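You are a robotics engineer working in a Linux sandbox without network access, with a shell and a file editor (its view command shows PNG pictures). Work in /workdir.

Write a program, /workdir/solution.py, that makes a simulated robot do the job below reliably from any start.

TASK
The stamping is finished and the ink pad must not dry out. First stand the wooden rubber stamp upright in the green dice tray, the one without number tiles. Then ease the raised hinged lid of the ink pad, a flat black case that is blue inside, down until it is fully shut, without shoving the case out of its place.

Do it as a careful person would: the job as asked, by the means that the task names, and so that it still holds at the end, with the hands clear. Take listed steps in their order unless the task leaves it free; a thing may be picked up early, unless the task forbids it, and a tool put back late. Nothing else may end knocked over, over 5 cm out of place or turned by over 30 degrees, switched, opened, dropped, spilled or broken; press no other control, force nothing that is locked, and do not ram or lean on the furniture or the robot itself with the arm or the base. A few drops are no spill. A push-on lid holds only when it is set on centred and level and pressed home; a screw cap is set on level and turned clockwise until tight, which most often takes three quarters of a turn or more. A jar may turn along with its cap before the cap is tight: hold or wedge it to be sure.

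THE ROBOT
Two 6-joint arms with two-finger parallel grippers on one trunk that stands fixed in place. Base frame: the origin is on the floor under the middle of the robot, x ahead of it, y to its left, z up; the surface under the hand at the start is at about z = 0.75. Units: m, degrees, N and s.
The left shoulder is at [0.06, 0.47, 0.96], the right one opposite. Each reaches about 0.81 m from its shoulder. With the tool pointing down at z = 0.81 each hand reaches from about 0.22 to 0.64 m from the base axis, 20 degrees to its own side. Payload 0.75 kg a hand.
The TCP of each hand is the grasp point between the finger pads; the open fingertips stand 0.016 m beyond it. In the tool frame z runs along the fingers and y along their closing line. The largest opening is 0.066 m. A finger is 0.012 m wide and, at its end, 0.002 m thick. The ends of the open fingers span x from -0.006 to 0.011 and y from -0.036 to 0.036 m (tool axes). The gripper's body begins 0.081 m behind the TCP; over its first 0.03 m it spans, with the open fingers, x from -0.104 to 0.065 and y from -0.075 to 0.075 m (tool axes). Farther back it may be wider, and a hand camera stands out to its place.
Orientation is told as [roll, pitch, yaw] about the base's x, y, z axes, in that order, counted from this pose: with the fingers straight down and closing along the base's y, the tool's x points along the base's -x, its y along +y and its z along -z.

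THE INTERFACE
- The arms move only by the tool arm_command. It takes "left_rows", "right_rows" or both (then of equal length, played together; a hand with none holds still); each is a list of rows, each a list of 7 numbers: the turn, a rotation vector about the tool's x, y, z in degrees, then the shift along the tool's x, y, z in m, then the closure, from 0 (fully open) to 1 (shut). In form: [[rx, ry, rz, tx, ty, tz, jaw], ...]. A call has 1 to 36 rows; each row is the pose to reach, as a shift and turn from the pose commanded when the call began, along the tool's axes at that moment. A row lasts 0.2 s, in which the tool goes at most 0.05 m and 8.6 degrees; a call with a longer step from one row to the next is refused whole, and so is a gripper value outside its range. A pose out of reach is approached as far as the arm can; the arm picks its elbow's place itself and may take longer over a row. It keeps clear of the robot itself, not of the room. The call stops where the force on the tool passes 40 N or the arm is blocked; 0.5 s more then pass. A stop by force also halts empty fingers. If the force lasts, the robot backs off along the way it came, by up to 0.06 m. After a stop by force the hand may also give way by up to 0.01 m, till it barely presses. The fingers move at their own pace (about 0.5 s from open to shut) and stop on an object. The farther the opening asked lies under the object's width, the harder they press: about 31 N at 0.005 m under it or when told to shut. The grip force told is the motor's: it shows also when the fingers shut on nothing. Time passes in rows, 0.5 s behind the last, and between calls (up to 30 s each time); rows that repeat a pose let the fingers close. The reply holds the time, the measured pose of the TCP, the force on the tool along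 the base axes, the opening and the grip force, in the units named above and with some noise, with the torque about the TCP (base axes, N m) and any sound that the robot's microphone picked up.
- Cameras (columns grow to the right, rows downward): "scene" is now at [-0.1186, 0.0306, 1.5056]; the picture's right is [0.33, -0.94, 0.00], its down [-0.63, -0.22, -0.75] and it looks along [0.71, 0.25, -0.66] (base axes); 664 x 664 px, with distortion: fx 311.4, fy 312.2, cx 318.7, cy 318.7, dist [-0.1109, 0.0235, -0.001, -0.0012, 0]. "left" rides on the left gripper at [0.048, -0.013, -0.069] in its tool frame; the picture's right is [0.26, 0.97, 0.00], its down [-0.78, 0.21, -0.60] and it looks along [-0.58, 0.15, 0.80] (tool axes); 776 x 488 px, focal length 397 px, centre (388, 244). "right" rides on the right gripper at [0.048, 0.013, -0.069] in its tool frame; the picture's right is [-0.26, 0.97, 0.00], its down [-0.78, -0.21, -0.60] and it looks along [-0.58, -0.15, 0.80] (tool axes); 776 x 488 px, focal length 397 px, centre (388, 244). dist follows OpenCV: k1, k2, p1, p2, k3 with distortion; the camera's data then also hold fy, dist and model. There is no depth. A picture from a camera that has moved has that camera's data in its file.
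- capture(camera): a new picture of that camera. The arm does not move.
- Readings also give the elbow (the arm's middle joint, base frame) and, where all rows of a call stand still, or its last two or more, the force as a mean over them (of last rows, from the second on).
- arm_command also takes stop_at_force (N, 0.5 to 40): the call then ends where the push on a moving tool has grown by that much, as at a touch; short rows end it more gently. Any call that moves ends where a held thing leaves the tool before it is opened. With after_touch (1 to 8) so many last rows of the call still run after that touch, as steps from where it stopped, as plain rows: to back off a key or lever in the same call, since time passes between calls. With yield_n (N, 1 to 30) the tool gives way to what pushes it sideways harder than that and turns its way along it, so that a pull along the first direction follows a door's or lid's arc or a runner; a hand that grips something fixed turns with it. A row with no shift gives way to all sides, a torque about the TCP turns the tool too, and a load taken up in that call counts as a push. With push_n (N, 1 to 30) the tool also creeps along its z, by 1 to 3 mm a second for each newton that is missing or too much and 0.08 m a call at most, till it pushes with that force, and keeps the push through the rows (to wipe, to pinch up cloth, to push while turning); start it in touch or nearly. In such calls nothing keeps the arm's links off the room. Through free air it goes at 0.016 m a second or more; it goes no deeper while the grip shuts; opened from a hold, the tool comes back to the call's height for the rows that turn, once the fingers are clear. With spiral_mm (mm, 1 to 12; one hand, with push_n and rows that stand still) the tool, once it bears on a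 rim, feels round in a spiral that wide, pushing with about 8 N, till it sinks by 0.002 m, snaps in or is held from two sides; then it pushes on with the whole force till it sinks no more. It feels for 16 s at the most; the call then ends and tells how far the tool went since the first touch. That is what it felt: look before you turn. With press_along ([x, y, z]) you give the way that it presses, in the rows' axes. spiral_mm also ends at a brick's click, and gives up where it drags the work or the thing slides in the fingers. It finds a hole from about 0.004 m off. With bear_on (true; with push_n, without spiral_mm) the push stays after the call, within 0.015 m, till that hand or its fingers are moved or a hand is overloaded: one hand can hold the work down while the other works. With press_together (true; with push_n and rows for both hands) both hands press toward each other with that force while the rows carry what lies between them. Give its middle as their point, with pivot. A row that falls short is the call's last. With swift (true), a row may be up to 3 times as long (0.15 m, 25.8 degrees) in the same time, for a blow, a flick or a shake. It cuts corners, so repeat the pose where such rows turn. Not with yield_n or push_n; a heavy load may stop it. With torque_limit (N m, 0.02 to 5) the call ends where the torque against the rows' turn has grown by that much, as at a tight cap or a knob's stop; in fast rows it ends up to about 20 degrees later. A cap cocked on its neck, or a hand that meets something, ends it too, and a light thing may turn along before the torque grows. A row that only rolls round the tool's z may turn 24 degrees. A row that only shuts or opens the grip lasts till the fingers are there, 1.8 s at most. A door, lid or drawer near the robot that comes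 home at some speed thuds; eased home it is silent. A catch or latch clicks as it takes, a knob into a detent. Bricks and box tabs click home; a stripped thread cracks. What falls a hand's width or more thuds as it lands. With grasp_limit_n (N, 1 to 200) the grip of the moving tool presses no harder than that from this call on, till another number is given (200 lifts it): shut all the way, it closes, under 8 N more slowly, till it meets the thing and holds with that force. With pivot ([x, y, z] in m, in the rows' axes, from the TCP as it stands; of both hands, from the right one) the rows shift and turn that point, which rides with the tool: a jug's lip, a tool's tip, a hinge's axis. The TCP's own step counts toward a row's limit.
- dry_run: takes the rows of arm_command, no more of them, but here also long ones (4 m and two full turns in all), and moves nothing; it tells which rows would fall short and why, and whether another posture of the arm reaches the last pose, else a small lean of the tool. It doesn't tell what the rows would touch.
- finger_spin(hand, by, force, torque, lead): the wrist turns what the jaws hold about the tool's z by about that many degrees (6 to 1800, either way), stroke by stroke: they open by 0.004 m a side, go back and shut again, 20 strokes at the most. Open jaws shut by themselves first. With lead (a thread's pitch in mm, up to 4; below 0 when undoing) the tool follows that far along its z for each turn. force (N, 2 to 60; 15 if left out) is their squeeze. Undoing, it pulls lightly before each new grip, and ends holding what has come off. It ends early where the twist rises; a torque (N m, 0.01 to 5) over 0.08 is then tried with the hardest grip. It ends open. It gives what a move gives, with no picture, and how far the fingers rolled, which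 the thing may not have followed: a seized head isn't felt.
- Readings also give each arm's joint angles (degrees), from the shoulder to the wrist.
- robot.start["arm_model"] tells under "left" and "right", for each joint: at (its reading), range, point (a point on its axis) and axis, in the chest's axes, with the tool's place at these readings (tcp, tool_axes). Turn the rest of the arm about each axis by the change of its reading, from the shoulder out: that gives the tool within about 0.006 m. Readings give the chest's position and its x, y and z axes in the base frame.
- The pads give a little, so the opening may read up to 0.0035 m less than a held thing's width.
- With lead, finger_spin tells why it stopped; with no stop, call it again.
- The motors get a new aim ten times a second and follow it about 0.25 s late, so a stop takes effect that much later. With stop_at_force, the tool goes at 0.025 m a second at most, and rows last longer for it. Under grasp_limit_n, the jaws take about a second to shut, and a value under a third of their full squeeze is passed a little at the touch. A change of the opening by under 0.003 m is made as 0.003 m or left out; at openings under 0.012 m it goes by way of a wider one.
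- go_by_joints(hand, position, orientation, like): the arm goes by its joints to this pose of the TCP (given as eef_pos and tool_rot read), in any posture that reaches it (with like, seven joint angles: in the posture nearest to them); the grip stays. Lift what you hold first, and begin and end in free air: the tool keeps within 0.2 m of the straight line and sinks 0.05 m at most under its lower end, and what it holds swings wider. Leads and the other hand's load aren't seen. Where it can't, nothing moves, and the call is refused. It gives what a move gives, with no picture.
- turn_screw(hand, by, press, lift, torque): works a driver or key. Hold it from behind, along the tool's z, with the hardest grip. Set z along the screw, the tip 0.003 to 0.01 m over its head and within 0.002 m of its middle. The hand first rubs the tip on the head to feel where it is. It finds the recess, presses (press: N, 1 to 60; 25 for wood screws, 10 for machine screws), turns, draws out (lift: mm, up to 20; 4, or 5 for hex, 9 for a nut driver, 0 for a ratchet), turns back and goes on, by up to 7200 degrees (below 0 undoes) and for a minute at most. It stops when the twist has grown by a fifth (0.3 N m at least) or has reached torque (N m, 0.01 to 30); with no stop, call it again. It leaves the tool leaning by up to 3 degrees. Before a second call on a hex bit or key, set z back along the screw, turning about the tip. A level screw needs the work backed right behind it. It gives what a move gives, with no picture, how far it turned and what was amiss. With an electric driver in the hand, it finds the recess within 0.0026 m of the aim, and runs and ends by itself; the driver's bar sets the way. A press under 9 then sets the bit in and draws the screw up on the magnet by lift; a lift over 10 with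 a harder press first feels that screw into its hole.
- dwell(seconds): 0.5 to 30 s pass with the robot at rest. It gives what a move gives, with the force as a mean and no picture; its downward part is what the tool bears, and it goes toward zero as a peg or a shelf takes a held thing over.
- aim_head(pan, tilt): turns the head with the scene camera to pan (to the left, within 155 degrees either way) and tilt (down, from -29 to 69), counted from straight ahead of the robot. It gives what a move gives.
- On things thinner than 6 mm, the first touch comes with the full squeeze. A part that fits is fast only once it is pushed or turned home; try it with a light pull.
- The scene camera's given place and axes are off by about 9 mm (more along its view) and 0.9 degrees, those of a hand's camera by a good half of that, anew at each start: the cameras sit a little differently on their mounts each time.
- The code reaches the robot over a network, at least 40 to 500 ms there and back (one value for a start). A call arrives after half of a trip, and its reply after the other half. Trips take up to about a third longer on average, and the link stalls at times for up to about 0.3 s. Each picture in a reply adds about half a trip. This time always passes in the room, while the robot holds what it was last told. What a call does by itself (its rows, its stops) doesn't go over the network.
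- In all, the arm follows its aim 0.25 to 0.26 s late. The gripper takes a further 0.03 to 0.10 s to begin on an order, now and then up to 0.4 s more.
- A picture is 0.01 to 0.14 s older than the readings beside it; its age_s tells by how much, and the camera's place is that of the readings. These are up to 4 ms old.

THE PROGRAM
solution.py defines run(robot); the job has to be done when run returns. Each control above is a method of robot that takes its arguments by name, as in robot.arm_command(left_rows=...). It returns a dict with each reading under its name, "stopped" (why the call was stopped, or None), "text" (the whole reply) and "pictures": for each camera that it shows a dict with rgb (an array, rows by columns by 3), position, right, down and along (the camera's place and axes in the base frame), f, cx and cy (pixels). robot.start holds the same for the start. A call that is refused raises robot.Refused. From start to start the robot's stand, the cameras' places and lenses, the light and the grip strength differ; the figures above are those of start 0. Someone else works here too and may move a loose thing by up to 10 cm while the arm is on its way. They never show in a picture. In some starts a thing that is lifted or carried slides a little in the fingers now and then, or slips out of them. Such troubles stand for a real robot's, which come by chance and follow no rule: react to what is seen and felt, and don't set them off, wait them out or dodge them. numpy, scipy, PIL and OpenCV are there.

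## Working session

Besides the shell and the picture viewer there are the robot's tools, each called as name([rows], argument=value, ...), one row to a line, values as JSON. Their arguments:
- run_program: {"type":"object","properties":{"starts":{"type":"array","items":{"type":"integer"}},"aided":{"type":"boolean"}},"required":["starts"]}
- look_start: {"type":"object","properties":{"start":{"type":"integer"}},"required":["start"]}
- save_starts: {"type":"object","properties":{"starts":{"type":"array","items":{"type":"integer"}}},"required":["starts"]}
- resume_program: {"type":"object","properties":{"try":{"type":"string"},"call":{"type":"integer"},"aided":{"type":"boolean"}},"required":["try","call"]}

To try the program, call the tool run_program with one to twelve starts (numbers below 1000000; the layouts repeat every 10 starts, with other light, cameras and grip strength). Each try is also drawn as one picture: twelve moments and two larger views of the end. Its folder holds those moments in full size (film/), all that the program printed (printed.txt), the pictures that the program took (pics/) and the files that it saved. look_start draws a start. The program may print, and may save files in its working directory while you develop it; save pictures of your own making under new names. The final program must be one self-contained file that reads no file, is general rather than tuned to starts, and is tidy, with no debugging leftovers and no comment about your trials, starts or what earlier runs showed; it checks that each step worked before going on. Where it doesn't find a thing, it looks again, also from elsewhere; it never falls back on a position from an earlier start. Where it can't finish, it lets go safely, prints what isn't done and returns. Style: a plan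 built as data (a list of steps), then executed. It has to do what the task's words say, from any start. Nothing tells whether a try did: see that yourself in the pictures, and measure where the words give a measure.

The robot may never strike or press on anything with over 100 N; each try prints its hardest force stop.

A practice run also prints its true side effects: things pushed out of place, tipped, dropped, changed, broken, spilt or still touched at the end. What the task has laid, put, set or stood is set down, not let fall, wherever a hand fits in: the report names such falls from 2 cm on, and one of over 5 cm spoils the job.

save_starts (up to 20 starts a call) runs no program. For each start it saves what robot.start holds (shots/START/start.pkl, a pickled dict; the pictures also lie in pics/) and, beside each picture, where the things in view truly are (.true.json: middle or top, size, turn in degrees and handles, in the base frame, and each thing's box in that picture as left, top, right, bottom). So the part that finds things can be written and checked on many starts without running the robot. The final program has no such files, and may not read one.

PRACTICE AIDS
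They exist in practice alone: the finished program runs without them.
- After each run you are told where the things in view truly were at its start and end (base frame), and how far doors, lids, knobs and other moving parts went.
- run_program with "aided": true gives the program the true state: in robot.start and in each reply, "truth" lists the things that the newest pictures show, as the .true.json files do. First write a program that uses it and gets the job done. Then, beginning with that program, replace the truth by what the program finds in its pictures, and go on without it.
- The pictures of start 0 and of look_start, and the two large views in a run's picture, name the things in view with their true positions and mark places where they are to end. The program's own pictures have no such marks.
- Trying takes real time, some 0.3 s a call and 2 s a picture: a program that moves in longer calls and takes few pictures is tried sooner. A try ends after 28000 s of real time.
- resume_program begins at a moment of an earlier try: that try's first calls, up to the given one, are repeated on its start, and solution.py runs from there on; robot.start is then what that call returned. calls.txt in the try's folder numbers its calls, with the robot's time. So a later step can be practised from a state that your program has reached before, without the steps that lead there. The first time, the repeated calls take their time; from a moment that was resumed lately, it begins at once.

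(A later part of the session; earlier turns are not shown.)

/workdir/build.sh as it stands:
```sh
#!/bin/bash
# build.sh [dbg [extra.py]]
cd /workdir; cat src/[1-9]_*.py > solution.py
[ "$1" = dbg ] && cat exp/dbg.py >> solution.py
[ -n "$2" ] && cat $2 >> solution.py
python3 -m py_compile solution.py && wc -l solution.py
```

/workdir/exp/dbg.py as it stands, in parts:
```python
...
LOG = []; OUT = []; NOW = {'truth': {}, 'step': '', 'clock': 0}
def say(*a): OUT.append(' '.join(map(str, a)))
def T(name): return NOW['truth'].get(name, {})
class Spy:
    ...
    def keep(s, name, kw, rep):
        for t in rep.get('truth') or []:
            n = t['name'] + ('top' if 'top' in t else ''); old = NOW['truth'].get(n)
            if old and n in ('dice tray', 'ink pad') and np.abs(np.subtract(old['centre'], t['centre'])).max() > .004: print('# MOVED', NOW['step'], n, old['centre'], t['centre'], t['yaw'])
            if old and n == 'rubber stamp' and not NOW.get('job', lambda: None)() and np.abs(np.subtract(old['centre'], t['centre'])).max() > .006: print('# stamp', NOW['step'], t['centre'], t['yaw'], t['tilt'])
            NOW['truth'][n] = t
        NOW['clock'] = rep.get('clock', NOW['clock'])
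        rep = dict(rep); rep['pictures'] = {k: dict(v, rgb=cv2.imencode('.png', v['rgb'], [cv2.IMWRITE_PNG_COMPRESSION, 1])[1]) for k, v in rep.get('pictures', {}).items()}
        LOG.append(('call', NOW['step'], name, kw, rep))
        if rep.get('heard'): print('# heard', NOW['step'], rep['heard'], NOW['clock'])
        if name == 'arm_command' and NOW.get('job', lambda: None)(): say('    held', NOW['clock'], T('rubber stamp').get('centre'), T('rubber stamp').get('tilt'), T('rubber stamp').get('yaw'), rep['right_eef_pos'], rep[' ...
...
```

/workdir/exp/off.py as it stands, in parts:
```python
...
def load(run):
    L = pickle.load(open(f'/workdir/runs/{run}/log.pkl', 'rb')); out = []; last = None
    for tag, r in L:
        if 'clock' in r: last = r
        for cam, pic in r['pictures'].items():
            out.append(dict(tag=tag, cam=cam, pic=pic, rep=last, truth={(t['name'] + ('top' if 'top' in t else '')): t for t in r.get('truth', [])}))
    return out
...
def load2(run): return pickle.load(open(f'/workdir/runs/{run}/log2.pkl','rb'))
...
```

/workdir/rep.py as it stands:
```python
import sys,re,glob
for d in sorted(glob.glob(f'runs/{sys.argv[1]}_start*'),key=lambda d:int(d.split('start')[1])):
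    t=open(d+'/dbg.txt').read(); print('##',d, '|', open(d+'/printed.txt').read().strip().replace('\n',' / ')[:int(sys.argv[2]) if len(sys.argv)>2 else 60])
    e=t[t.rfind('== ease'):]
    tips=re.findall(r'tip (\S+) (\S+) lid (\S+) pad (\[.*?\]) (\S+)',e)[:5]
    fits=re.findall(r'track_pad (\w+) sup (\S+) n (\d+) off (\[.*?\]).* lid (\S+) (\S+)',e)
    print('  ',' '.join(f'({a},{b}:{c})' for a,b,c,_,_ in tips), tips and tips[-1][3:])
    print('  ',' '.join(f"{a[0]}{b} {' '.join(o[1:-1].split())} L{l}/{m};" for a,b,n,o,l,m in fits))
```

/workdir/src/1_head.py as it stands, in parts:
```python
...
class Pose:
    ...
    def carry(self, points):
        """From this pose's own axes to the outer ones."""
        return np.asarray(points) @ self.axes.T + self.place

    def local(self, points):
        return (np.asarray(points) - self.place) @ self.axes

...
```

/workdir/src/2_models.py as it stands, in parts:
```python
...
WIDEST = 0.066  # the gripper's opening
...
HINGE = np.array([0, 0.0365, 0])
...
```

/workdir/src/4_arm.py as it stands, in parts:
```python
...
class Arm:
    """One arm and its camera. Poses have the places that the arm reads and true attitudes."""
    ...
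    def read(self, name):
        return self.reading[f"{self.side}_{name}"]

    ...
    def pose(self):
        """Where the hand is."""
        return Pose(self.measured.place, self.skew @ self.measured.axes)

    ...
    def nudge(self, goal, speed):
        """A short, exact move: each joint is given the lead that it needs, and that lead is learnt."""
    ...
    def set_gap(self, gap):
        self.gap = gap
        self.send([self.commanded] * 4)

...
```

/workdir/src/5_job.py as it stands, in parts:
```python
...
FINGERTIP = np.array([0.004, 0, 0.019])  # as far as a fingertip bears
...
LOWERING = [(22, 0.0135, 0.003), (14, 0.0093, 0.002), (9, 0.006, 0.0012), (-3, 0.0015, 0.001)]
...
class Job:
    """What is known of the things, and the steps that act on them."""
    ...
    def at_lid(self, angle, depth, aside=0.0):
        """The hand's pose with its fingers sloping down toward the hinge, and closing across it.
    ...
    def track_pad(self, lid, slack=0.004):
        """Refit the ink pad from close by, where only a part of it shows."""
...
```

run_program(starts=[20,23,11,24,27,28,29,30], aided=true)

```text
start 20: the program ran to its end; ended at 235 s after 117 calls; force stops 0; side effects: none; picture: runs/015_start20/film.png
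truly, at the start (base frame, m): rubber stamp middle [0.37, -0.04, 0.801], turned 0.0 degrees; dice tray top [0.4, 0.17, 0.756], turned -2.0 degrees; ink pad lid middle [0.37, 0.014, 0.792], turned to 111.3 degrees (shut 0.0, open 150.0); dice tray middle [0.4, 0.17, 0.769], turned 0.0 degrees; ink pad middle [0.37, -0.04, 0.756], turned 0.0 degrees; folded card leaf middle [0.651, 0.303, 0.764], turned to 0.6 degrees (shut -50.0, open 120.0); pen cap middle [0.651, 0.274, 0.756], turned 77.0 degrees; blue die middle [0.661, 0.177, 0.759], turned -83.0 degrees; blue die middle [0.662, 0.158, 0.759], turned -86.0 degrees; folded card middle [0.658, 0.301, 0.75], turned -104.0 degrees; black sketch pen middle [0.659, 0.331, 0.755], turned 77.0 degrees; dice tower middle [0.38, -0.51, 0.865], turned -90.0 degrees; card box right tab middle [0.724, -0.106, 0.76], turned to 80.0 degrees (shut 90.0, open 95.0); playing card middle [0.757, 0.166, 0.771], turned -83.0 degrees; playing card middle [0.756, 0.166, 0.77], turned -83.0 degrees; playing card middle [0.756, 0.166, 0.769], turned -83.0 degrees
truly, at the end (base frame, m): rubber stamp middle [0.363, 0.147, 0.795], turned 6.0 degrees; dice tray top [0.4, 0.17, 0.756], turned -2.0 degrees; ink pad lid middle [0.37, -0.04, 0.764], turned to -0.0 degrees (shut 0.0, open 150.0); ink pad middle [0.37, -0.039, 0.756], turned 0.0 degrees; dice tray middle [0.4, 0.17, 0.769], turned 0.0 degrees; blue die middle [0.662, 0.158, 0.759], turned -86.0 degrees; blue die middle [0.661, 0.177, 0.759], turned -83.0 degrees; card box right tab middle [0.724, -0.106, 0.76], turned to 80.0 degrees (shut 90.0, open 95.0); card box tongue middle [0.744, -0.086, 0.769], turned to -7.0 degrees (shut 0.0, open 95.0); card box flap middle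 [0.743, -0.085, 0.758], turned to 37.0 degrees (shut 0.0, open 90.0); pen cap middle [0.651, 0.274, 0.756], turned 77.0 degrees
truly, parts that move: ink pad lid turns from 0 (shut) to 150 (open) degrees: 111.3 at the start, -0 to 111.4 on the way, -0 at the end; folded card leaf turns from -50 (shut) to 120 (open) degrees: 0.6 at the start, 0.6 to 0.6 on the way, 0.6 at the end; card box right tab turns from 90 (shut) to 95 (open) degrees: 80 at the start, 80 to 80 on the way, 80 at the end; card box tongue turns from 0 (shut) to 95 (open) degrees: -7 at the start, -7 to -7 on the way, -7 at the end; card box flap turns from 0 (shut) to 90 (open) degrees: 37 at the start, 37 to 37 on the way, 37 at the end
The stamp stands in the tray and the ink pad is shut.

start 23: the program ran to its end; ended at 242 s after 117 calls; force stops 0; side effects: none; picture: runs/015_start23/film.png
truly, at the start (base frame, m): rubber stamp middle [0.37, -0.09, 0.801], turned 0.0 degrees; dice tray top [0.4, 0.12, 0.756], turned -2.0 degrees; ink pad lid middle [0.37, -0.036, 0.792], turned to 111.3 degrees (shut 0.0, open 150.0); dice tray middle [0.4, 0.12, 0.769], turned 0.0 degrees; ink pad middle [0.37, -0.09, 0.756], turned 0.0 degrees; blue die middle [0.662, 0.108, 0.759], turned -86.0 degrees; blue die middle [0.661, 0.127, 0.759], turned -83.0 degrees; pen cap middle [0.651, 0.224, 0.756], turned 77.0 degrees; folded card leaf middle [0.651, 0.253, 0.764], turned to 0.6 degrees (shut -50.0, open 120.0)
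truly, at the end (base frame, m): rubber stamp middle [0.413, 0.121, 0.795], turned 9.0 degrees; dice tray top [0.4, 0.12, 0.756], turned -2.0 degrees; ink pad lid middle [0.37, -0.09, 0.764], turned to -0.0 degrees (shut 0.0, open 150.0); ink pad middle [0.37, -0.09, 0.756], turned 0.0 degrees; dice tray middle [0.4, 0.12, 0.769], turned 0.0 degrees; blue die middle [0.662, 0.108, 0.759], turned -86.0 degrees; blue die middle [0.661, 0.127, 0.759], turned -83.0 degrees; card box right tab middle [0.724, -0.156, 0.76], turned to 80.0 degrees (shut 90.0, open 95.0); card box tongue middle [0.744, -0.136, 0.769], turned to -7.0 degrees (shut 0.0, open 95.0); card box flap middle [0.743, -0.135, 0.758], turned to 37.0 degrees (shut 0.0, open 90.0)
truly, parts that move: ink pad lid turns from 0 (shut) to 150 (open) degrees: 111.3 at the start, -0 to 111.3 on the way, -0 at the end; folded card leaf turns from -50 (shut) to 120 (open) degrees: 0.6 at the start, 0.6 to 0.6 on the way, 0.6 at the end; card box right tab turns from 90 (shut) to 95 (open) degrees: 80 at the start, 80 to 80 on the way, 80 at the end; card box tongue turns from 0 (shut) to 95 (open) degrees: -7 at the start, -7 to -7 on the way, -7 at the end; card box flap turns from 0 (shut) to 90 (open) degrees: 37 at the start, 37 to 37 on the way, 37 at the end
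# heard ease the lid down thud 209.0
The stamp stands in the tray and the ink pad is shut.

start 11: the program ran to its end; ended at 240 s after 118 calls; force stops 0; side effects: none; picture: runs/015_start11/film.png
truly, at the start (base frame, m): rubber stamp middle [0.32, -0.09, 0.801], turned 0.0 degrees; dice tray top [0.35, 0.12, 0.756], turned -2.0 degrees; ink pad lid middle [0.32, -0.036, 0.792], turned to 111.3 degrees (shut 0.0, open 150.0); dice tray middle [0.35, 0.12, 0.769], turned 0.0 degrees; blue die middle [0.611, 0.127, 0.759], turned -82.0 degrees; blue die middle [0.612, 0.108, 0.759], turned -85.0 degrees; pen cap middle [0.6, 0.224, 0.756], turned 77.0 degrees; folded card leaf middle [0.601, 0.253, 0.764], turned to 0.6 degrees (shut -50.0, open 120.0); dice tower middle [0.33, -0.56, 0.865], turned -90.0 degrees; folded card middle [0.608, 0.251, 0.75], turned -104.0 degrees; ink pad middle [0.32, -0.09, 0.756], turned 0.0 degrees; black sketch pen middle [0.609, 0.281, 0.755], turned 77.0 degrees; playing card middle [0.707, 0.116, 0.771], turned -83.0 degrees; playing card middle [0.706, 0.116, 0.77], turned -83.0 degrees; playing card middle [0.706, 0.116, 0.769], turned -83.0 degrees; playing card middle [0.706, 0.116, 0.766], turned -83.0 degrees
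truly, at the end (base frame, m): rubber stamp middle [0.377, 0.136, 0.795], turned 8.0 degrees; dice tray top [0.35, 0.12, 0.756], turned -2.0 degrees; ink pad lid middle [0.32, -0.09, 0.764], turned to -0.0 degrees (shut 0.0, open 150.0); ink pad middle [0.32, -0.089, 0.756], turned 1.0 degrees; dice tray middle [0.35, 0.12, 0.769], turned 0.0 degrees; blue die middle [0.612, 0.108, 0.759], turned -85.0 degrees; blue die middle [0.611, 0.127, 0.759], turned -82.0 degrees; card box right tab middle [0.674, -0.156, 0.76], turned to 80.0 degrees (shut 90.0, open 95.0); card box tongue middle [0.694, -0.136, 0.769], turned to -7.0 degrees (shut 0.0, open 95.0); card box flap middle [0.693, -0.135, 0.758], turned to 37.0 degrees (shut 0.0, open 90.0)
truly, parts that move: ink pad lid turns from 0 (shut) to 150 (open) degrees: 111.3 at the start, -0 to 111.3 on the way, -0 at the end; folded card leaf turns from -50 (shut) to 120 (open) degrees: 0.6 at the start, 0.6 to 0.6 on the way, 0.6 at the end; card box tongue turns from 0 (shut) to 95 (open) degrees: -7 at the start, -7 to -7 on the way, -7 at the end; card box flap turns from 0 (shut) to 90 (open) degrees: 37 at the start, 37 to 37 on the way, 37 at the end; card box right tab turns from 90 (shut) to 95 (open) degrees: 80 at the start, 80 to 80 on the way, 80 at the end
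The stamp stands in the tray and the ink pad is shut.

start 24: the program ran to its end; ended at 254 s after 122 calls; force stops 0; side effects: none; picture: runs/015_start24/film.png
truly, at the start (base frame, m): rubber stamp middle [0.37, -0.04, 0.801], turned 0.0 degrees; dice tray top [0.4, 0.17, 0.756], turned -2.0 degrees; ink pad lid middle [0.37, 0.014, 0.792], turned to 111.3 degrees (shut 0.0, open 150.0); dice tray middle [0.4, 0.17, 0.769], turned 0.0 degrees; ink pad middle [0.37, -0.04, 0.756], turned 0.0 degrees; blue die middle [0.662, 0.158, 0.759], turned -86.0 degrees; blue die middle [0.661, 0.177, 0.759], turned -83.0 degrees; pen cap middle [0.651, 0.274, 0.756], turned 77.0 degrees; folded card leaf middle [0.651, 0.303, 0.764], turned to 0.6 degrees (shut -50.0, open 120.0); folded card middle [0.658, 0.301, 0.75], turned -104.0 degrees; black sketch pen middle [0.659, 0.331, 0.755], turned 77.0 degrees; playing card middle [0.757, 0.166, 0.771], turned -83.0 degrees; playing card middle [0.756, 0.166, 0.77], turned -83.0 degrees; playing card middle [0.756, 0.166, 0.765], turned -83.0 degrees; playing card middle [0.756, 0.167, 0.762], turned -83.0 degrees; playing card middle [0.755, 0.167, 0.761], turned -83.0 degrees
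truly, at the end (base frame, m): rubber stamp middle [0.365, 0.158, 0.795], turned 6.0 degrees; dice tray top [0.4, 0.17, 0.756], turned -2.0 degrees; ink pad lid middle [0.37, -0.039, 0.764], turned to -0.0 degrees (shut 0.0, open 150.0); ink pad middle [0.37, -0.039, 0.756], turned 0.0 degrees; dice tray middle [0.4, 0.17, 0.769], turned 0.0 degrees; blue die middle [0.662, 0.158, 0.759], turned -86.0 degrees; blue die middle [0.661, 0.177, 0.759], turned -83.0 degrees; card box right tab middle [0.724, -0.106, 0.76], turned to 80.0 degrees (shut 90.0, open 95.0); card box tongue middle [0.744, -0.086, 0.769], turned to -7.0 degrees (shut 0.0, open 95.0); card box flap middle [0.743, -0.085, 0.758], turned to 37.0 degrees (shut 0.0, open 90.0); pen cap middle [0.651, 0.274, 0.756], turned 77.0 degrees
truly, parts that move: ink pad lid turns from 0 (shut) to 150 (open) degrees: 111.3 at the start, -0 to 111.4 on the way, -0 at the end; folded card leaf turns from -50 (shut) to 120 (open) degrees: 0.6 at the start, 0.6 to 0.6 on the way, 0.6 at the end; card box right tab turns from 90 (shut) to 95 (open) degrees: 80 at the start, 80 to 80 on the way, 80 at the end; card box tongue turns from 0 (shut) to 95 (open) degrees: -7 at the start, -7 to -7 on the way, -7 at the end; card box flap turns from 0 (shut) to 90 (open) degrees: 37 at the start, 37 to 37 on the way, 37 at the end
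The stamp stands in the tray and the ink pad is shut.

start 27: the program ran to its end; ended at 243 s after 120 calls; force stops 0; side effects: none; picture: runs/015_start27/film.png
truly, at the start (base frame, m): rubber stamp middle [0.37, -0.09, 0.801], turned 0.0 degrees; dice tray top [0.4, 0.12, 0.756], turned -2.0 degrees; ink pad lid middle [0.37, -0.036, 0.792], turned to 111.3 degrees (shut 0.0, open 150.0); ink pad middle [0.37, -0.09, 0.756], turned 0.0 degrees; dice tray middle [0.4, 0.12, 0.769], turned 0.0 degrees; card box right tab middle [0.724, -0.156, 0.76], turned to 80.0 degrees (shut 90.0, open 95.0); dice tower middle [0.38, -0.56, 0.865], turned -90.0 degrees; card box tongue middle [0.744, -0.136, 0.769], turned to -7.0 degrees (shut 0.0, open 95.0)
truly, at the end (base frame, m): rubber stamp middle [0.413, 0.117, 0.795], turned 9.0 degrees; dice tray top [0.4, 0.12, 0.756], turned -2.0 degrees; ink pad lid middle [0.37, -0.09, 0.764], turned to -0.0 degrees (shut 0.0, open 150.0); ink pad middle [0.37, -0.089, 0.756], turned 0.0 degrees; dice tray middle [0.4, 0.12, 0.769], turned 0.0 degrees; blue die middle [0.662, 0.108, 0.759], turned -86.0 degrees; blue die middle [0.661, 0.127, 0.759], turned -83.0 degrees; card box right tab middle [0.724, -0.156, 0.76], turned to 80.0 degrees (shut 90.0, open 95.0); card box tongue middle [0.744, -0.136, 0.769], turned to -7.0 degrees (shut 0.0, open 95.0); card box flap middle [0.743, -0.135, 0.758], turned to 37.0 degrees (shut 0.0, open 90.0)
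truly, parts that move: ink pad lid turns from 0 (shut) to 150 (open) degrees: 111.3 at the start, -0 to 111.3 on the way, -0 at the end; card box right tab turns from 90 (shut) to 95 (open) degrees: 80 at the start, 80 to 80 on the way, 80 at the end; card box tongue turns from 0 (shut) to 95 (open) degrees: -7 at the start, -7 to -7 on the way, -7 at the end; card box flap turns from 0 (shut) to 90 (open) degrees: 37 at the start, 37 to 37 on the way, 37 at the end; folded card leaf turns from -50 (shut) to 120 (open) degrees: 0.6 at the start, 0.6 to 0.6 on the way, 0.6 at the end
The stamp stands in the tray and the ink pad is shut.

start 28: the program ran to its end; ended at 254 s after 118 calls; force stops 0; side effects: none; picture: runs/015_start28/film.png
truly, at the start (base frame, m): rubber stamp middle [0.37, -0.04, 0.801], turned 0.0 degrees; dice tray top [0.4, 0.17, 0.756], turned -2.0 degrees; ink pad lid middle [0.37, 0.014, 0.792], turned to 111.3 degrees (shut 0.0, open 150.0); ink pad middle [0.37, -0.04, 0.756], turned 0.0 degrees; dice tray middle [0.4, 0.17, 0.769], turned 0.0 degrees; blue die middle [0.661, 0.177, 0.759], turned -83.0 degrees; pen cap middle [0.651, 0.274, 0.756], turned 77.0 degrees; folded card leaf middle [0.651, 0.303, 0.764], turned to 0.6 degrees (shut -50.0, open 120.0); blue die middle [0.662, 0.158, 0.759], turned -86.0 degrees; folded card middle [0.658, 0.301, 0.75], turned -104.0 degrees; black sketch pen middle [0.659, 0.331, 0.755], turned 77.0 degrees; card box right tab middle [0.724, -0.106, 0.76], turned to 80.0 degrees (shut 90.0, open 95.0); card box tongue middle [0.744, -0.086, 0.769], turned to -7.0 degrees (shut 0.0, open 95.0); card box flap middle [0.743, -0.085, 0.758], turned to 37.0 degrees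 (shut 0.0, open 90.0); dice tower middle [0.38, -0.51, 0.865], turned -90.0 degrees; playing card middle [0.757, 0.166, 0.771], turned -83.0 degrees
truly, at the end (base frame, m): rubber stamp middle [0.355, 0.144, 0.795], turned 7.0 degrees; dice tray top [0.4, 0.17, 0.756], turned -2.0 degrees; ink pad lid middle [0.37, -0.04, 0.764], turned to -0.0 degrees (shut 0.0, open 150.0); ink pad middle [0.37, -0.04, 0.756], turned 0.0 degrees; dice tray middle [0.4, 0.17, 0.769], turned 0.0 degrees; blue die middle [0.662, 0.158, 0.759], turned -86.0 degrees; blue die middle [0.661, 0.177, 0.759], turned -83.0 degrees; card box right tab middle [0.724, -0.106, 0.76], turned to 80.0 degrees (shut 90.0, open 95.0); card box tongue middle [0.744, -0.086, 0.769], turned to -7.0 degrees (shut 0.0, open 95.0); card box flap middle [0.743, -0.085, 0.758], turned to 37.0 degrees (shut 0.0, open 90.0)
truly, parts that move: ink pad lid turns from 0 (shut) to 150 (open) degrees: 111.3 at the start, -0 to 111.4 on the way, -0 at the end; folded card leaf turns from -50 (shut) to 120 (open) degrees: 0.6 at the start, 0.6 to 0.6 on the way, 0.6 at the end; card box right tab turns from 90 (shut) to 95 (open) degrees: 80 at the start, 80 to 80 on the way, 80 at the end; card box tongue turns from 0 (shut) to 95 (open) degrees: -7 at the start, -7 to -7 on the way, -7 at the end; card box flap turns from 0 (shut) to 90 (open) degrees: 37 at the start, 37 to 37 on the way, 37 at the end
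The stamp stands in the tray and the ink pad is shut.

start 29: the program ran to its end; ended at 270 s after 134 calls; force stops 0; side effects: none; picture: runs/015_start29/film.png
truly, at the start (base frame, m): rubber stamp middle [0.32, -0.09, 0.801], turned 0.0 degrees; dice tray top [0.35, 0.12, 0.756], turned -2.0 degrees; ink pad lid middle [0.32, -0.036, 0.792], turned to 111.3 degrees (shut 0.0, open 150.0); dice tray middle [0.35, 0.12, 0.769], turned 0.0 degrees; ink pad middle [0.32, -0.09, 0.756], turned 0.0 degrees; blue die middle [0.611, 0.127, 0.759], turned -82.0 degrees; blue die middle [0.612, 0.108, 0.759], turned -85.0 degrees; dice tower middle [0.33, -0.56, 0.865], turned -90.0 degrees; pen cap middle [0.6, 0.224, 0.756], turned 77.0 degrees; folded card leaf middle [0.601, 0.253, 0.764], turned to 0.6 degrees (shut -50.0, open 120.0); card box right tab middle [0.674, -0.156, 0.76], turned to 80.0 degrees (shut 90.0, open 95.0); folded card middle [0.608, 0.251, 0.75], turned -104.0 degrees; card box tongue middle [0.694, -0.136, 0.769], turned to -7.0 degrees (shut 0.0, open 95.0); black sketch pen middle [0.609, 0.281, 0.755], turned 77.0 degrees; card box flap middle [0.693, -0.135, 0.758], turned to 37.0 degrees (shut 0.0, open 90.0)
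truly, at the end (base frame, m): rubber stamp middle [0.382, 0.129, 0.795], turned 8.0 degrees; dice tray top [0.35, 0.12, 0.756], turned -2.0 degrees; ink pad lid middle [0.32, -0.089, 0.764], turned to -0.0 degrees (shut 0.0, open 150.0); ink pad middle [0.32, -0.089, 0.756], turned 0.0 degrees; dice tray middle [0.35, 0.12, 0.769], turned 0.0 degrees; blue die middle [0.612, 0.108, 0.759], turned -85.0 degrees; blue die middle [0.611, 0.127, 0.759], turned -82.0 degrees; card box right tab middle [0.674, -0.156, 0.76], turned to 80.0 degrees (shut 90.0, open 95.0); card box tongue middle [0.694, -0.136, 0.769], turned to -7.0 degrees (shut 0.0, open 95.0); card box flap middle [0.693, -0.135, 0.758], turned to 37.0 degrees (shut 0.0, open 90.0)
truly, parts that move: ink pad lid turns from 0 (shut) to 150 (open) degrees: 111.3 at the start, -0 to 111.4 on the way, -0 at the end; folded card leaf turns from -50 (shut) to 120 (open) degrees: 0.6 at the start, 0.6 to 0.6 on the way, 0.6 at the end; card box right tab turns from 90 (shut) to 95 (open) degrees: 80 at the start, 80 to 80 on the way, 80 at the end; card box tongue turns from 0 (shut) to 95 (open) degrees: -7 at the start, -7 to -7 on the way, -7 at the end; card box flap turns from 0 (shut) to 90 (open) degrees: 37 at the start, 37 to 37 on the way, 37 at the end
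# heard ease the lid down thud 235.5
Could not move the hand clear: -0.0015151515151514694 is not a number from 0 to 1
Could not get clear: -0.0015151515151514694 is not a number from 0 to 1
Could not move the hand clear: -0.0015151515151514694 is not a number from 0 to 1
Could not get clear: -0.0015151515151514694 is not a number from 0 to 1
Could not move the hand clear: -0.0015151515151514694 is not a number from 0 to 1
Could not get clear: -0.0015151515151514694 is not a number from 0 to 1
Could not move the hand clear: -0.0015151515151514694 is not a number from 0 to 1
Could not get clear: -0.0015151515151514694 is not a number from 0 to 1
Could not move the hand clear: -0.0015151515151514694 is not a number from 0 to 1
Could not get clear: -0.0015151515151514694 is not a number from 0 to 1
Could not move the hand clear: -0.0015151515151514694 is not a number from 0 to 1
Could not get clear: -0.0015151515151514694 is not a number from 0 to 1
Could not move the hand clear: -0.0015151515151514694 is not a number from 0 to 1
Could not get clear: -0.0015151515151514694 is not a number from 0 to 1
Could not move the hand clear: -0.0015151515151514694 is not a number from 0 to 1
Could not get clear: -0.0015151515151514694 is not a number from 0 to 1
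Could not move the hand clear: -0.0015151515151514694 is not a number from 0 to 1
Could not get clear: -0.0015151515151514694 is not a number from 0 to 1
Could not let go safely: -0.0015151515151514694 is not a number from 0 to 1
Not done: move the hand clear

start 30: the program ran to its end; ended at 251 s after 119 calls; force stops 0; side effects: none; picture: runs/015_start30/film.png
truly, at the start (base frame, m): rubber stamp middle [0.37, -0.04, 0.801], turned 0.0 degrees; dice tray top [0.4, 0.17, 0.756], turned -2.0 degrees; ink pad lid middle [0.37, 0.014, 0.792], turned to 111.3 degrees (shut 0.0, open 150.0); dice tray middle [0.4, 0.17, 0.769], turned 0.0 degrees; ink pad middle [0.37, -0.04, 0.756], turned 0.0 degrees; blue die middle [0.662, 0.158, 0.759], turned -86.0 degrees; blue die middle [0.661, 0.177, 0.759], turned -83.0 degrees; pen cap middle [0.651, 0.274, 0.756], turned 77.0 degrees; folded card leaf middle [0.651, 0.303, 0.764], turned to 0.6 degrees (shut -50.0, open 120.0); folded card middle [0.658, 0.301, 0.75], turned -104.0 degrees
truly, at the end (base frame, m): rubber stamp middle [0.349, 0.147, 0.795], turned 6.0 degrees; dice tray top [0.4, 0.17, 0.756], turned -2.0 degrees; ink pad lid middle [0.37, -0.038, 0.764], turned to -0.0 degrees (shut 0.0, open 150.0); ink pad middle [0.37, -0.038, 0.756], turned 0.0 degrees; dice tray middle [0.4, 0.17, 0.769], turned 0.0 degrees; blue die middle [0.662, 0.158, 0.759], turned -86.0 degrees; blue die middle [0.661, 0.177, 0.759], turned -83.0 degrees; card box right tab middle [0.724, -0.106, 0.76], turned to 80.0 degrees (shut 90.0, open 95.0); card box tongue middle [0.744, -0.086, 0.769], turned to -7.0 degrees (shut 0.0, open 95.0); card box flap middle [0.743, -0.085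, 0.758], turned to 37.0 degrees (shut 0.0, open 90.0)
truly, parts that move: ink pad lid turns from 0 (shut) to 150 (open) degrees: 111.3 at the start, -0 to 111.3 on the way, -0 at the end; folded card leaf turns from -50 (shut) to 120 (open) degrees: 0.6 at the start, 0.6 to 0.6 on the way, 0.6 at the end; card box right tab turns from 90 (shut) to 95 (open) degrees: 80 at the start, 80 to 80 on the way, 80 at the end; card box tongue turns from 0 (shut) to 95 (open) degrees: -7 at the start, -7 to -7 on the way, -7 at the end; card box flap turns from 0 (shut) to 90 (open) degrees: 37 at the start, 37 to 37 on the way, 37 at the end
The stamp stands in the tray and the ink pad is shut.
```

```bash
cd /workdir && python3 rep.py 015 10; for s in 23 29; do sed -n '/== ease/,/== see that the lid/p' runs/015_start$s/dbg.txt | cut -c1-150; done
```

```text
## runs/015_start11 | The stamp 
   (65.3,17.6:17.3) (70.3,10.8:11.2) (74.4,5.2:4.5) (76.6,-4.7:-0.0) (83.1,-3.3:-0.0) ('[0.32, -0.089, 0.756]', '1.0')
   O0.95 1.7 -0.9 -6.8 L19.6/20.3; O0.76 1.9 0.3 -6. L16.4/17.3; O0.80 2. -0.1 -5.4 L10.1/11.2;
## runs/015_start20 | The stamp 
   (66.9,19.6:19.8) (69.8,11.3:13.1) (73.2,6.6:7.4) (78.1,-5.9:-0.0) (84.1,-6.1:-0.0) ('[0.37, -0.039, 0.756]', '0.0')
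   O0.91 5.6 -0.3 -1. L23.0/24.2; O0.91 5.4 -0.1 -1.1 L18.8/19.8; O0.72 5.9 -0.3 -0.8 L11.8/13.0;
## runs/015_start23 | # heard ea
   (64.5,18.5:19.8) (70.7,10.8:11.8) (73.2,7.7:8.4) (76.9,-6.4:-0.0) (84.4,-6.4:-0.0) ('[0.37, -0.09, 0.756]', '0.0')
   O0.94 0. 0.7 -6.1 L28.0/28.9; O0.92 -0.4 1.2 -5.8 L19.2/19.8; O0.71 -0. 1.9 -5.5 L10.9/11.8;
## runs/015_start24 | The stamp 
   (65.2,21.3:22.2) (70.2,10.5:12.7) (73.9,6.5:8.0) (77.5,-5.6:-0.0) (84.0,-4.9:-0.0) ('[0.37, -0.039, 0.756]', '0.0')
   O0.82 4.2 0.8 0.8 L26.3/27.0; O0.75 4.2 0.8 0.5 L21.3/22.1; O0.71 5.6 1.4 -0.4 L11.6/12.7;
## runs/015_start27 | The stamp 
   (66.3,16.5:17.6) (70.1,11.0:12.2) (73.3,7.6:7.9) (77.6,-6.0:-0.0) (85.5,-6.5:-0.0) ('[0.37, -0.089, 0.756]', '0.0')
   O0.94 -1.7 4.2 -7. L26.6/27.9; O0.95 -2. 4.5 -6.8 L16.8/17.6; O0.70 -2.3 4.6 -6.6 L11.3/12.2;
## runs/015_start28 | The stamp 
   (65.0,20.6:20.8) (70.3,10.3:12.2) (74.7,6.2:5.7) (77.2,-5.8:-0.0) (84.8,-5.5:-0.0) ('[0.37, -0.04, 0.756]', '0.0')
   O0.93 0.7 -1.3 -4.4 L27.0/28.2; O0.87 0.4 -1.1 -4.1 L19.7/20.8; O0.70 0.7 -0.9 -4.2 L11.0/12.0;
## runs/015_start29 | # heard ea
   (65.0,18.0:20.4) (70.9,10.7:12.4) (74.3,6.9:6.8) (77.1,-5.3:-0.0) (83.8,-4.1:-0.0) ('[0.32, -0.089, 0.756]', '0.0')
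   O0.80 -4.2 4.5 -6.5 L25.6/26.2; O0.80 -4.5 4.1 -6.1 L19.9/20.3; O0.84 -3.4 4.9 -6.8 L10.9/12.3;
## runs/015_start30 | The stamp 
   (65.2,18.7:18.9) (70.8,10.5:11.0) (72.3,6.9:6.1) (77.4,-5.4:-0.0) (84.2,-5.4:-0.0) ('[0.37, -0.038, 0.756]', '0.0')
   O0.97 7.2 -1.4 -1.7 L26.3/27.3; O0.82 6.9 -1.1 -1.2 L18.2/18.8; O0.87 5.6 -1.5 -0.5 L10.9/10.9;
== ease the lid down 176.1 [0.413, 0.121, 0.795] 0
  track_pad OK sup 0.94 n 186 off [ 0.   0.7 -6.1] rot [0.  0.  1.5] skew [ 1.7 -0.  -0.1] lid 28.0 28.9 others [0.93, 0.93, 0.94, 0.93, 0.93]
    nudge 114 188.5 [0.4 1.  1.4] [ 0.  -0.3  0.4] sh 0.45 -1.52 tip 64.5 18.5 lid 19.8 pad [0.37, -0.09, 0.756] 0.0
  track_pad OK sup 0.92 n 185 off [-0.4  1.2 -5.8] rot [0.  0.  1.5] skew [ 1.7 -0.  -0.3] lid 19.2 19.8 others [0.92, 0.92, 0.92, 0.92, 0.92]
    nudge 117 195.3 [-0.2 -0.   0.3] [0.3 0.1 0.1] sh 0.51 -1.52 tip 70.7 10.8 lid 11.8 pad [0.37, -0.09, 0.756] 0.0
  track_pad OK sup 0.71 n 137 off [-0.   1.9 -5.5] rot [0.  0.  1.5] skew [ 1.7 -0.  -0.2] lid 10.9 11.8 others [0.71, 0.71, 0.71, 0.71, 0.71]
    nudge 120 201.0 [-0.3  0.4  0.9] [0.3 0.1 0.1] sh 0.59 -1.52 tip 73.2 7.7 lid 8.4 pad [0.37, -0.09, 0.756] 0.0
    nudge 122 216.8 [-1.1 -0.1 -1.1] [-0.2  0.2  0.1] sh 0.47 -1.52 tip 76.9 -6.4 lid -0.0 pad [0.37, -0.09, 0.756] 0.0
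    nudge 123 221.4 [-0.   0.5  0. ] [ 0.  -0.2 -0.1] sh 0.47 -1.48 tip 84.4 -6.4 lid -0.0 pad [0.37, -0.09, 0.756] 0.0
    nudge 124 224.3 [2.2 1.1 0.9] [ 0.2 -0.5 -0.2] sh 0.47 -1.47 tip 93.2 9.4 lid -0.0 pad [0.37, -0.09, 0.756] 0.0
    nudge 125 227.1 [ 0.4  0.7 -0. ] [ 0.   0.  -0.2] sh 0.47 -1.53 tip 103.7 23.6 lid -0.0 pad [0.37, -0.09, 0.756] 0.0
== see that the lid is shut 229.6 [0.413, 0.121, 0.795] 0
== ease the lid down 201.6 [0.382, 0.129, 0.795] 0
  track_pad OK sup 0.80 n 179 off [-4.2  4.5 -6.5] rot [0. 0. 2.] skew [ 3.4  2.7 -0.2] lid 25.6 26.2 others [0.79, 0.8, 0.79, 0.8, 0.79]
    nudge 116 213.2 [-0.1  0.5  0.8] [0.1 0.4 0. ] sh 0.48 -1.30 tip 65.0 18.0 lid 20.4 pad [0.32, -0.09, 0.756] 0.0
  track_pad OK sup 0.80 n 168 off [-4.5  4.1 -6.1] rot [0. 0. 2.] skew [3.3 2.7 0. ] lid 19.9 20.3 others [0.8, 0.8, 0.8, 0.8, 0.8]
    nudge 119 220.4 [-0.7 -0.1  0.1] [0.1 0.1 0.1] sh 0.54 -1.30 tip 70.9 10.7 lid 12.4 pad [0.32, -0.09, 0.756] 0.0
  track_pad OK sup 0.84 n 134 off [-3.4  4.9 -6.8] rot [0. 0. 2.] skew [ 3.2  2.7 -0.1] lid 10.9 12.3 others [0.84, 0.83, 0.84, 0.84, 0.84]
    nudge 122 227.4 [-0.6 -0.6  0.1] [-0.   0.2  0. ] sh 0.61 -1.30 tip 74.3 6.9 lid 6.8 pad [0.32, -0.089, 0.756] 0.0
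    nudge 124 242.5 [-0.1 -0.4  0.1] [ 0.1  0.1 -0.1] sh 0.67 -1.30 tip 77.1 -5.3 lid -0.0 pad [0.32, -0.089, 0.756] 0.0
    nudge 125 247.4 [0.9 1.3 1.3] [ 0.1 -0.5  0.2] sh 0.67 -1.18 tip 83.8 -4.1 lid -0.0 pad [0.32, -0.089, 0.756] 0.0
    nudge 126 250.4 [2.3 0.8 0.2] [ 0.2 -0.2 -0.3] sh 0.67 -1.31 tip 93.0 11.1 lid -0.0 pad [0.32, -0.089, 0.756] 0.0
    nudge 127 253.5 [0.5 0.9 1. ] [ 0.2 -0.3 -0.1] sh 0.67 -1.18 tip 102.8 26.9 lid -0.0 pad [0.32, -0.089, 0.756] 0.0
== see that the lid is shut 255.3 [0.382, 0.129, 0.795] 0
```

```bash
cd /workdir && cat > a19.py <<'EOF'
exec(open('exp/off.py').read()); exec(open('src/4_arm.py').read())
import glob
np.set_printoptions(precision=1, suppress=True, linewidth=200, sign=' ')
for d in sorted(glob.glob(f'runs/{sys.argv[1]}_start*')):
    L=load2(d.split('/')[1]); pad=None; out=[]
    class R: start=L[0][4]
    arm=Arm(R,'right')
    for i,(kind,step,name,kw,rep) in enumerate(L):
        if kind=='fit' and 'pad' in name and kw['ok']: pad=Pose(kw['place'],kw['axes']); arm.skew=kw['skew']; out=[] if 'ease' in step else out
        if kind=='call' and name=='arm_command' and 'right_rows' in kw and 'ease' in step:
            arm.reading=rep
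            t=pad.local(arm.pose.carry(np.array([.004,0,.019])-Y*arm.read('gripper_width')/2))-HINGE
            lid=[x for x in rep['truth'] if x['name']=='ink pad lid']
            out.append('%d(%.1f,%.1f:%s)%s'%(len(kw['right_rows']),-t[1]*1e3,t[2]*1e3,lid and lid[0]['now'],'*' if rep.get('heard') else ''))
            if rep.get('heard'): txt=rep['text']
    print(d,' '.join(out[:int(sys.argv[2]) if len(sys.argv)>2 else 4]))
try: print([l for l in txt.split('\n') if 'thud' in l])
except NameError: pass
EOF
python3 a19.py 015
```

```text
runs/015_start11 23(74.4,5.2:4.5) 36(75.6,-0.3:-0.0) 23(76.6,-4.7:-0.0) 20(83.1,-3.3:-0.0)
runs/015_start20 29(73.2,6.6:7.4) 36(75.3,-0.0:0.3) 31(78.1,-5.9:-0.0) 20(84.1,-6.1:-0.0)
runs/015_start23 23(73.2,7.7:8.4) 36(76.0,-0.4:0.2)* 36(76.9,-6.4:-0.0) 20(84.4,-6.4:-0.0)
runs/015_start24 27(73.9,6.5:8.0) 36(75.8,0.0:1.0) 30(77.5,-5.6:-0.0) 20(84.0,-4.9:-0.0)
runs/015_start27 26(73.3,7.6:7.9) 36(76.4,-0.7:-0.0) 35(77.6,-6.0:-0.0) 20(85.5,-6.5:-0.0)
runs/015_start28 25(74.7,6.2:5.7) 36(76.4,-0.8:-0.0) 27(77.2,-5.8:-0.0) 20(84.8,-5.5:-0.0)
runs/015_start29 27(74.3,6.9:6.8) 36(75.8,-0.4:0.1)* 31(77.1,-5.3:-0.0) 20(83.8,-4.1:-0.0)
runs/015_start30 27(72.3,6.9:6.1) 36(75.1,0.4:-0.0) 36(77.4,-5.4:-0.0) 20(84.2,-5.4:-0.0)
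['heard: thud']
```

```bash
cd /workdir && python3 - <<'EOF'
s=open('src/4_arm.py').read()
s=s.replace("        self.gap = gap\n","        self.gap = min(gap, WIDEST)\n")
open('src/4_arm.py','w').write(s)
EOF
cat > exp/e11.py <<'EOF'

def tipnow(self):
    arm = self.arm
    t = self.pad.local(arm.pose.carry(FINGERTIP - Y * arm.read('gripper_width') / 2)) - HINGE
    return '(%.1f,%.1f:%s)' % (-t[1] * 1e3, t[2] * 1e3, T('ink pad lid').get('now'))
def thuds(): return sum(1 for l in LOG if l[0] == 'call' and l[4].get('heard'))
def lower_lid(self):
    arm = self.arm
    at = lambda a, d: self.at_lid(a, d, arm.read("gripper_width") / 2)
    for gap in (0.022, 0.026, 0.030, 0.034):
        arm.set_gap(gap)
    self.track_pad(26)
    for angle, depth, speed in LOWERING[:3]:
        arm.nudge(at(angle, depth), speed)
        if angle > 10:
            self.track_pad(angle - 3, slack=0.001)
    res = []
    for speed in [.04, .02, .01, .005, .0025, .001] * 3:
        a = tipnow(self); n = thuds()
        arm.nudge(at(-3, .0015), speed)
        res.append('%g%s%s' % (speed * 1e3, a, 'THUD' if thuds() > n else ''))
        arm.nudge(at(-4, .001), .003); arm.nudge(at(-1.5, .007), .003); arm.nudge(at(8, .006), .004); arm.nudge(at(15, .006), .004)
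        if T('ink pad lid').get('now') < 3: print('lost'); break
        self.track_pad(12, slack=.002); arm.nudge(at(10, .0055), .002)
    say('RES', ' '.join(res), T('ink pad')['centre'])
Job.lower_lid = lower_lid
_mp = make_plan
def make_plan(job):
    plan = _mp(job); names = [s.name for s in plan]
    return plan[:names.index('ease the lid down') + 1]
EOF
sed -i "s/if rep.get('heard'): print('# heard'/if rep.get('heard'): (say if globals().get('QUIET') else print)('# heard'/" exp/dbg.py; echo "QUIET = True" >> exp/e11.py; ./build.sh dbg exp/e11.py
```

```text
1066 solution.py
```

run_program(starts=[23,29,27], aided=true)

```text
start 23: the program ran to its end; ended at 354 s after 145 calls; force stops 0; side effects: none; picture: runs/016_start23/film.png
truly, at the start (base frame, m): rubber stamp middle [0.37, -0.09, 0.801], turned 0.0 degrees; dice tray top [0.4, 0.12, 0.756], turned -2.0 degrees; ink pad lid middle [0.37, -0.036, 0.792], turned to 111.3 degrees (shut 0.0, open 150.0); dice tray middle [0.4, 0.12, 0.769], turned 0.0 degrees; ink pad middle [0.37, -0.09, 0.756], turned 0.0 degrees; blue die middle [0.662, 0.108, 0.759], turned -86.0 degrees; blue die middle [0.661, 0.127, 0.759], turned -83.0 degrees; pen cap middle [0.651, 0.224, 0.756], turned 77.0 degrees; folded card leaf middle [0.651, 0.253, 0.764], turned to 0.6 degrees (shut -50.0, open 120.0)
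truly, at the end (base frame, m): rubber stamp middle [0.411, 0.123, 0.795], turned 9.0 degrees; dice tray top [0.4, 0.12, 0.756], turned -2.0 degrees; ink pad lid middle [0.378, -0.068, 0.764], turned to -0.0 degrees (shut 0.0, open 150.0); ink pad middle [0.378, -0.067, 0.756], turned 5.0 degrees; dice tray middle [0.4, 0.12, 0.769], turned 0.0 degrees; blue die middle [0.662, 0.108, 0.759], turned -86.0 degrees; blue die middle [0.661, 0.127, 0.759], turned -83.0 degrees; card box tongue middle [0.744, -0.136, 0.769], turned to -7.0 degrees (shut 0.0, open 95.0); card box middle [0.774, -0.177, 0.76], turned -144.0 degrees; pen cap middle [0.651, 0.224, 0.756], turned 77.0 degrees; playing card middle [0.757, 0.116, 0.771], turned -83.0 degrees; folded card leaf middle [0.651, 0.253, 0.764], turned to 0.6 degrees (shut -50.0, open 120.0)
truly, parts that move: ink pad lid turns from 0 (shut) to 150 (open) degrees: 111.3 at the start, -0 to 111.4 on the way, -0 at the end; folded card leaf turns from -50 (shut) to 120 (open) degrees: 0.6 at the start, 0.6 to 0.6 on the way, 0.6 at the end; card box right tab turns from 90 (shut) to 95 (open) degrees: 80 at the start, 80 to 80 on the way, 80 at the end; card box tongue turns from 0 (shut) to 95 (open) degrees: -7 at the start, -7 to -7 on the way, -7 at the end; card box flap turns from 0 (shut) to 90 (open) degrees: 37 at the start, 37 to 37 on the way, 37 at the end
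# MOVED ease the lid down ink pad [0.374, -0.072, 0.756] [0.375, -0.072, 0.763] 5.0
# MOVED ease the lid down ink pad [0.375, -0.072, 0.763] [0.375, -0.073, 0.771] 5.0
# MOVED ease the lid down ink pad [0.378, -0.068, 0.771] [0.378, -0.067, 0.756] 5.0
lost
The stamp stands in the tray and the ink pad is shut.

start 29: the program ran to its end; ended at 683 s after 231 calls; force stops 0; side effects: ink pad was pushed out of place; picture: runs/016_start29/film.png
truly, at the start (base frame, m): rubber stamp middle [0.32, -0.09, 0.801], turned 0.0 degrees; dice tray top [0.35, 0.12, 0.756], turned -2.0 degrees; ink pad lid middle [0.32, -0.036, 0.792], turned to 111.3 degrees (shut 0.0, open 150.0); dice tray middle [0.35, 0.12, 0.769], turned 0.0 degrees; ink pad middle [0.32, -0.09, 0.756], turned 0.0 degrees; blue die middle [0.611, 0.127, 0.759], turned -82.0 degrees; blue die middle [0.612, 0.108, 0.759], turned -85.0 degrees; dice tower middle [0.33, -0.56, 0.865], turned -90.0 degrees; pen cap middle [0.6, 0.224, 0.756], turned 77.0 degrees; folded card leaf middle [0.601, 0.253, 0.764], turned to 0.6 degrees (shut -50.0, open 120.0); card box right tab middle [0.674, -0.156, 0.76], turned to 80.0 degrees (shut 90.0, open 95.0); folded card middle [0.608, 0.251, 0.75], turned -104.0 degrees; card box tongue middle [0.694, -0.136, 0.769], turned to -7.0 degrees (shut 0.0, open 95.0); black sketch pen middle [0.609, 0.281, 0.755], turned 77.0 degrees; card box flap middle [0.693, -0.135, 0.758], turned to 37.0 degrees (shut 0.0, open 90.0)
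truly, at the end (base frame, m): rubber stamp middle [0.381, 0.131, 0.795], turned 9.0 degrees; dice tray top [0.35, 0.12, 0.756], turned -2.0 degrees; ink pad lid middle [0.321, -0.022, 0.764], turned to -0.0 degrees (shut 0.0, open 150.0); ink pad middle [0.321, -0.022, 0.756], turned 11.0 degrees; dice tray middle [0.35, 0.12, 0.769], turned 0.0 degrees; blue die middle [0.612, 0.108, 0.759], turned -85.0 degrees; blue die middle [0.611, 0.127, 0.759], turned -82.0 degrees; card box tongue middle [0.694, -0.136, 0.769], turned to -7.0 degrees (shut 0.0, open 95.0); pen cap middle [0.6, 0.224, 0.756], turned 77.0 degrees; folded card leaf middle [0.601, 0.253, 0.764], turned to 0.6 degrees (shut -50.0, open 120.0); folded card middle [0.608, 0.251, 0.75], turned -104.0 degrees; playing card middle [0.707, 0.116, 0.771], turned -83.0 degrees; card box middle [0.724, -0.177, 0.76], turned -144.0 degrees; black sketch pen middle [0.609, 0.281, 0.755], turned 77.0 degrees
truly, parts that move: ink pad lid turns from 0 (shut) to 150 (open) degrees: 111.3 at the start, -0 to 111.3 on the way, -0 at the end; folded card leaf turns from -50 (shut) to 120 (open) degrees: 0.6 at the start, 0.6 to 0.6 on the way, 0.6 at the end; card box right tab turns from 90 (shut) to 95 (open) degrees: 80 at the start, 80 to 80 on the way, 80 at the end; card box tongue turns from 0 (shut) to 95 (open) degrees: -7 at the start, -7 to -7 on the way, -7 at the end; card box flap turns from 0 (shut) to 90 (open) degrees: 37 at the start, 37 to 37 on the way, 37 at the end
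The stamp stands in the tray and the ink pad is shut.

start 27: the program ran to its end; ended at 265 s after 125 calls; force stops 0; side effects: none; picture: runs/016_start27/film.png
truly, at the start (base frame, m): rubber stamp middle [0.37, -0.09, 0.801], turned 0.0 degrees; dice tray top [0.4, 0.12, 0.756], turned -2.0 degrees; ink pad lid middle [0.37, -0.036, 0.792], turned to 111.3 degrees (shut 0.0, open 150.0); ink pad middle [0.37, -0.09, 0.756], turned 0.0 degrees; dice tray middle [0.4, 0.12, 0.769], turned 0.0 degrees; card box right tab middle [0.724, -0.156, 0.76], turned to 80.0 degrees (shut 90.0, open 95.0); dice tower middle [0.38, -0.56, 0.865], turned -90.0 degrees; card box tongue middle [0.744, -0.136, 0.769], turned to -7.0 degrees (shut 0.0, open 95.0)
truly, at the end (base frame, m): rubber stamp middle [0.414, 0.118, 0.795], turned 9.0 degrees; dice tray top [0.4, 0.12, 0.756], turned -2.0 degrees; ink pad lid middle [0.373, -0.078, 0.764], turned to -0.0 degrees (shut 0.0, open 150.0); ink pad middle [0.373, -0.077, 0.756], turned 3.0 degrees; dice tray middle [0.4, 0.12, 0.769], turned 0.0 degrees; blue die middle [0.662, 0.108, 0.759], turned -86.0 degrees; card box tongue middle [0.744, -0.136, 0.769], turned to -7.0 degrees (shut 0.0, open 95.0); blue die middle [0.661, 0.127, 0.759], turned -83.0 degrees; card box middle [0.774, -0.177, 0.76], turned -144.0 degrees; pen cap middle [0.651, 0.224, 0.756], turned 77.0 degrees; playing card middle [0.757, 0.116, 0.771], turned -83.0 degrees
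truly, parts that move: ink pad lid turns from 0 (shut) to 150 (open) degrees: 111.3 at the start, -0 to 111.4 on the way, -0 at the end; card box right tab turns from 90 (shut) to 95 (open) degrees: 80 at the start, 80 to 80 on the way, 80 at the end; card box tongue turns from 0 (shut) to 95 (open) degrees: -7 at the start, -7 to -7 on the way, -7 at the end; card box flap turns from 0 (shut) to 90 (open) degrees: 37 at the start, 37 to 37 on the way, 37 at the end; folded card leaf turns from -50 (shut) to 120 (open) degrees: 0.6 at the start, 0.6 to 0.6 on the way, 0.6 at the end
# MOVED ease the lid down ink pad [0.371, -0.084, 0.756] [0.372, -0.079, 0.756] 3.0
lost
The stamp stands in the tray and the ink pad is shut.
```

```bash
cd /workdir && grep -h RES runs/016_start*/dbg.txt
```

```text
RES 40(74.4,6.1:5.5)THUD 20(74.4,5.4:3.6)THUD 10(75.7,5.8:2.0) 5(75.8,6.8:3.1)THUD 2.5(74.7,5.3:2.5) 1(74.0,8.7:-0.0) [0.378, -0.067, 0.756]
RES 40(73.2,7.2:8.2)THUD 20(74.2,7.5:5.9)THUD 10(73.0,7.1:2.7)THUD [0.373, -0.077, 0.756]
RES 40(74.5,7.3:6.9)THUD 20(74.0,7.3:6.1)THUD 10(74.4,5.6:4.6)THUD 5(74.2,6.2:4.3) 2.5(75.7,5.9:0.6) 1(75.5,2.5:-0.0) 40(77.0,2.6:-0.0) 20(76.0,3.6:0.0) 10(76.1,3.1:-0.0) 5(76.4,0.7:-0.0) 2.5(75.4,2.8:-0.0) 1(76.3,2.9:-0.0) 40(76.3,0.6:-0.0) 20(76.7,0.3:-0.0) 10(74.2,0.3:-0.0) 5(77.0,-2.1:-0.0) 2.5(77.3,-0.1:-0.0) 1(75.4,-0.9:-0.0) [0.321, -0.022, 0.756]
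```

```bash
cd /workdir && grep -n "" runs/015_start23/calls.txt | sed -n 100,110p | cut -c1-150; python3 - <<'EOF'
import pickle
L=pickle.load(open('runs/015_start23/log2.pkl','rb'))
n=0
for i,l in enumerate(L):
    if l[0]=='call' and l[2]!='start':
        n+=1
        if l[4].get('heard'): print(i,n,l[4]['text']); print(l[3]['right_rows'][:3], l[3]['right_rows'][-1])
EOF
```

```text
100:100 188.7 s capture
101:101 195.3 s arm_command
102:102 195.4 s capture
103:103 201.0 s arm_command
104:104 209.0 s arm_command
105:105 216.8 s arm_command
106:106 221.4 s arm_command
107:107 224.3 s arm_command
108:108 227.1 s arm_command
109:109 229.6 s arm_command
110:110 232.2 s arm_command
120 104 clock: 209.0
left_eef_pos: [0.2992, 0.401, 1.0802]
left_tool_rot: [-1.0, -0.1, 0.1]
left_wrist_force: [1.0, 0.0, 0.4]
left_wrist_torque: [-0.01, 0.0, 0.02]
left_gripper_width: 0.066
left_gripper_force: 0.1
left_joint angles: [15.3, -20.9, 0.0, 107.4, 0.9, 93.3, 15.4]
left_elbow: [0.0097, 0.4841, 1.2621]
right_eef_pos: [0.3741, -0.1215, 0.7778]
right_tool_rot: [26.3, 0.2, 1.7]
right_wrist_force: [-1.3, -2.8, 4.8]
right_wrist_torque: [0.05, 0.23, 0.07]
right_gripper_width: 0.0338
right_gripper_force: 0.1
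right_joint angles: [39.3, 32.4, 0.0, 105.9, 41.7, 32.1, 3.6]
right_elbow: [0.223, -0.3357, 1.181]
right joints allow a turn about the tool's z of: [170.0, -180.0]
chest position: [0.0, 0.0, 0.9599]
chest axes: [[1.0, 0.0, 0.0], [0.0, 1.0, 0.0], [0.0, 0.0, 1.0]]
head pan, tilt: [0.0, 54.9]
heard: thud
[[-0.1677410909634205, 0.10627015316024098, -0.013003908121334744, 0.0003206443515012536, 0.00033615645903889435, -8.494025220295853e-05, 0.48484848484848486], [-0.16303914758550392, 0.10424540428571882, -0.012738860027248099, 0.00031504406333843216, 0.0002083107150898933, 6.770621368601404e-05, 0.48484848484848486], [-0.1583372042242677, 0.10222065537296704, -0.012473811929367607, 0.0003094437751754997, 8.046497114089224e-05, 0.00022035267957509763, 0.48484848484848486]] [-0.003173082658777145, 0.035403919805476164, -0.0037272225709154175, 0.00012463426580044956, -0.004138444579176392, 0.005257686053913635, 0.48484848484848486]
```

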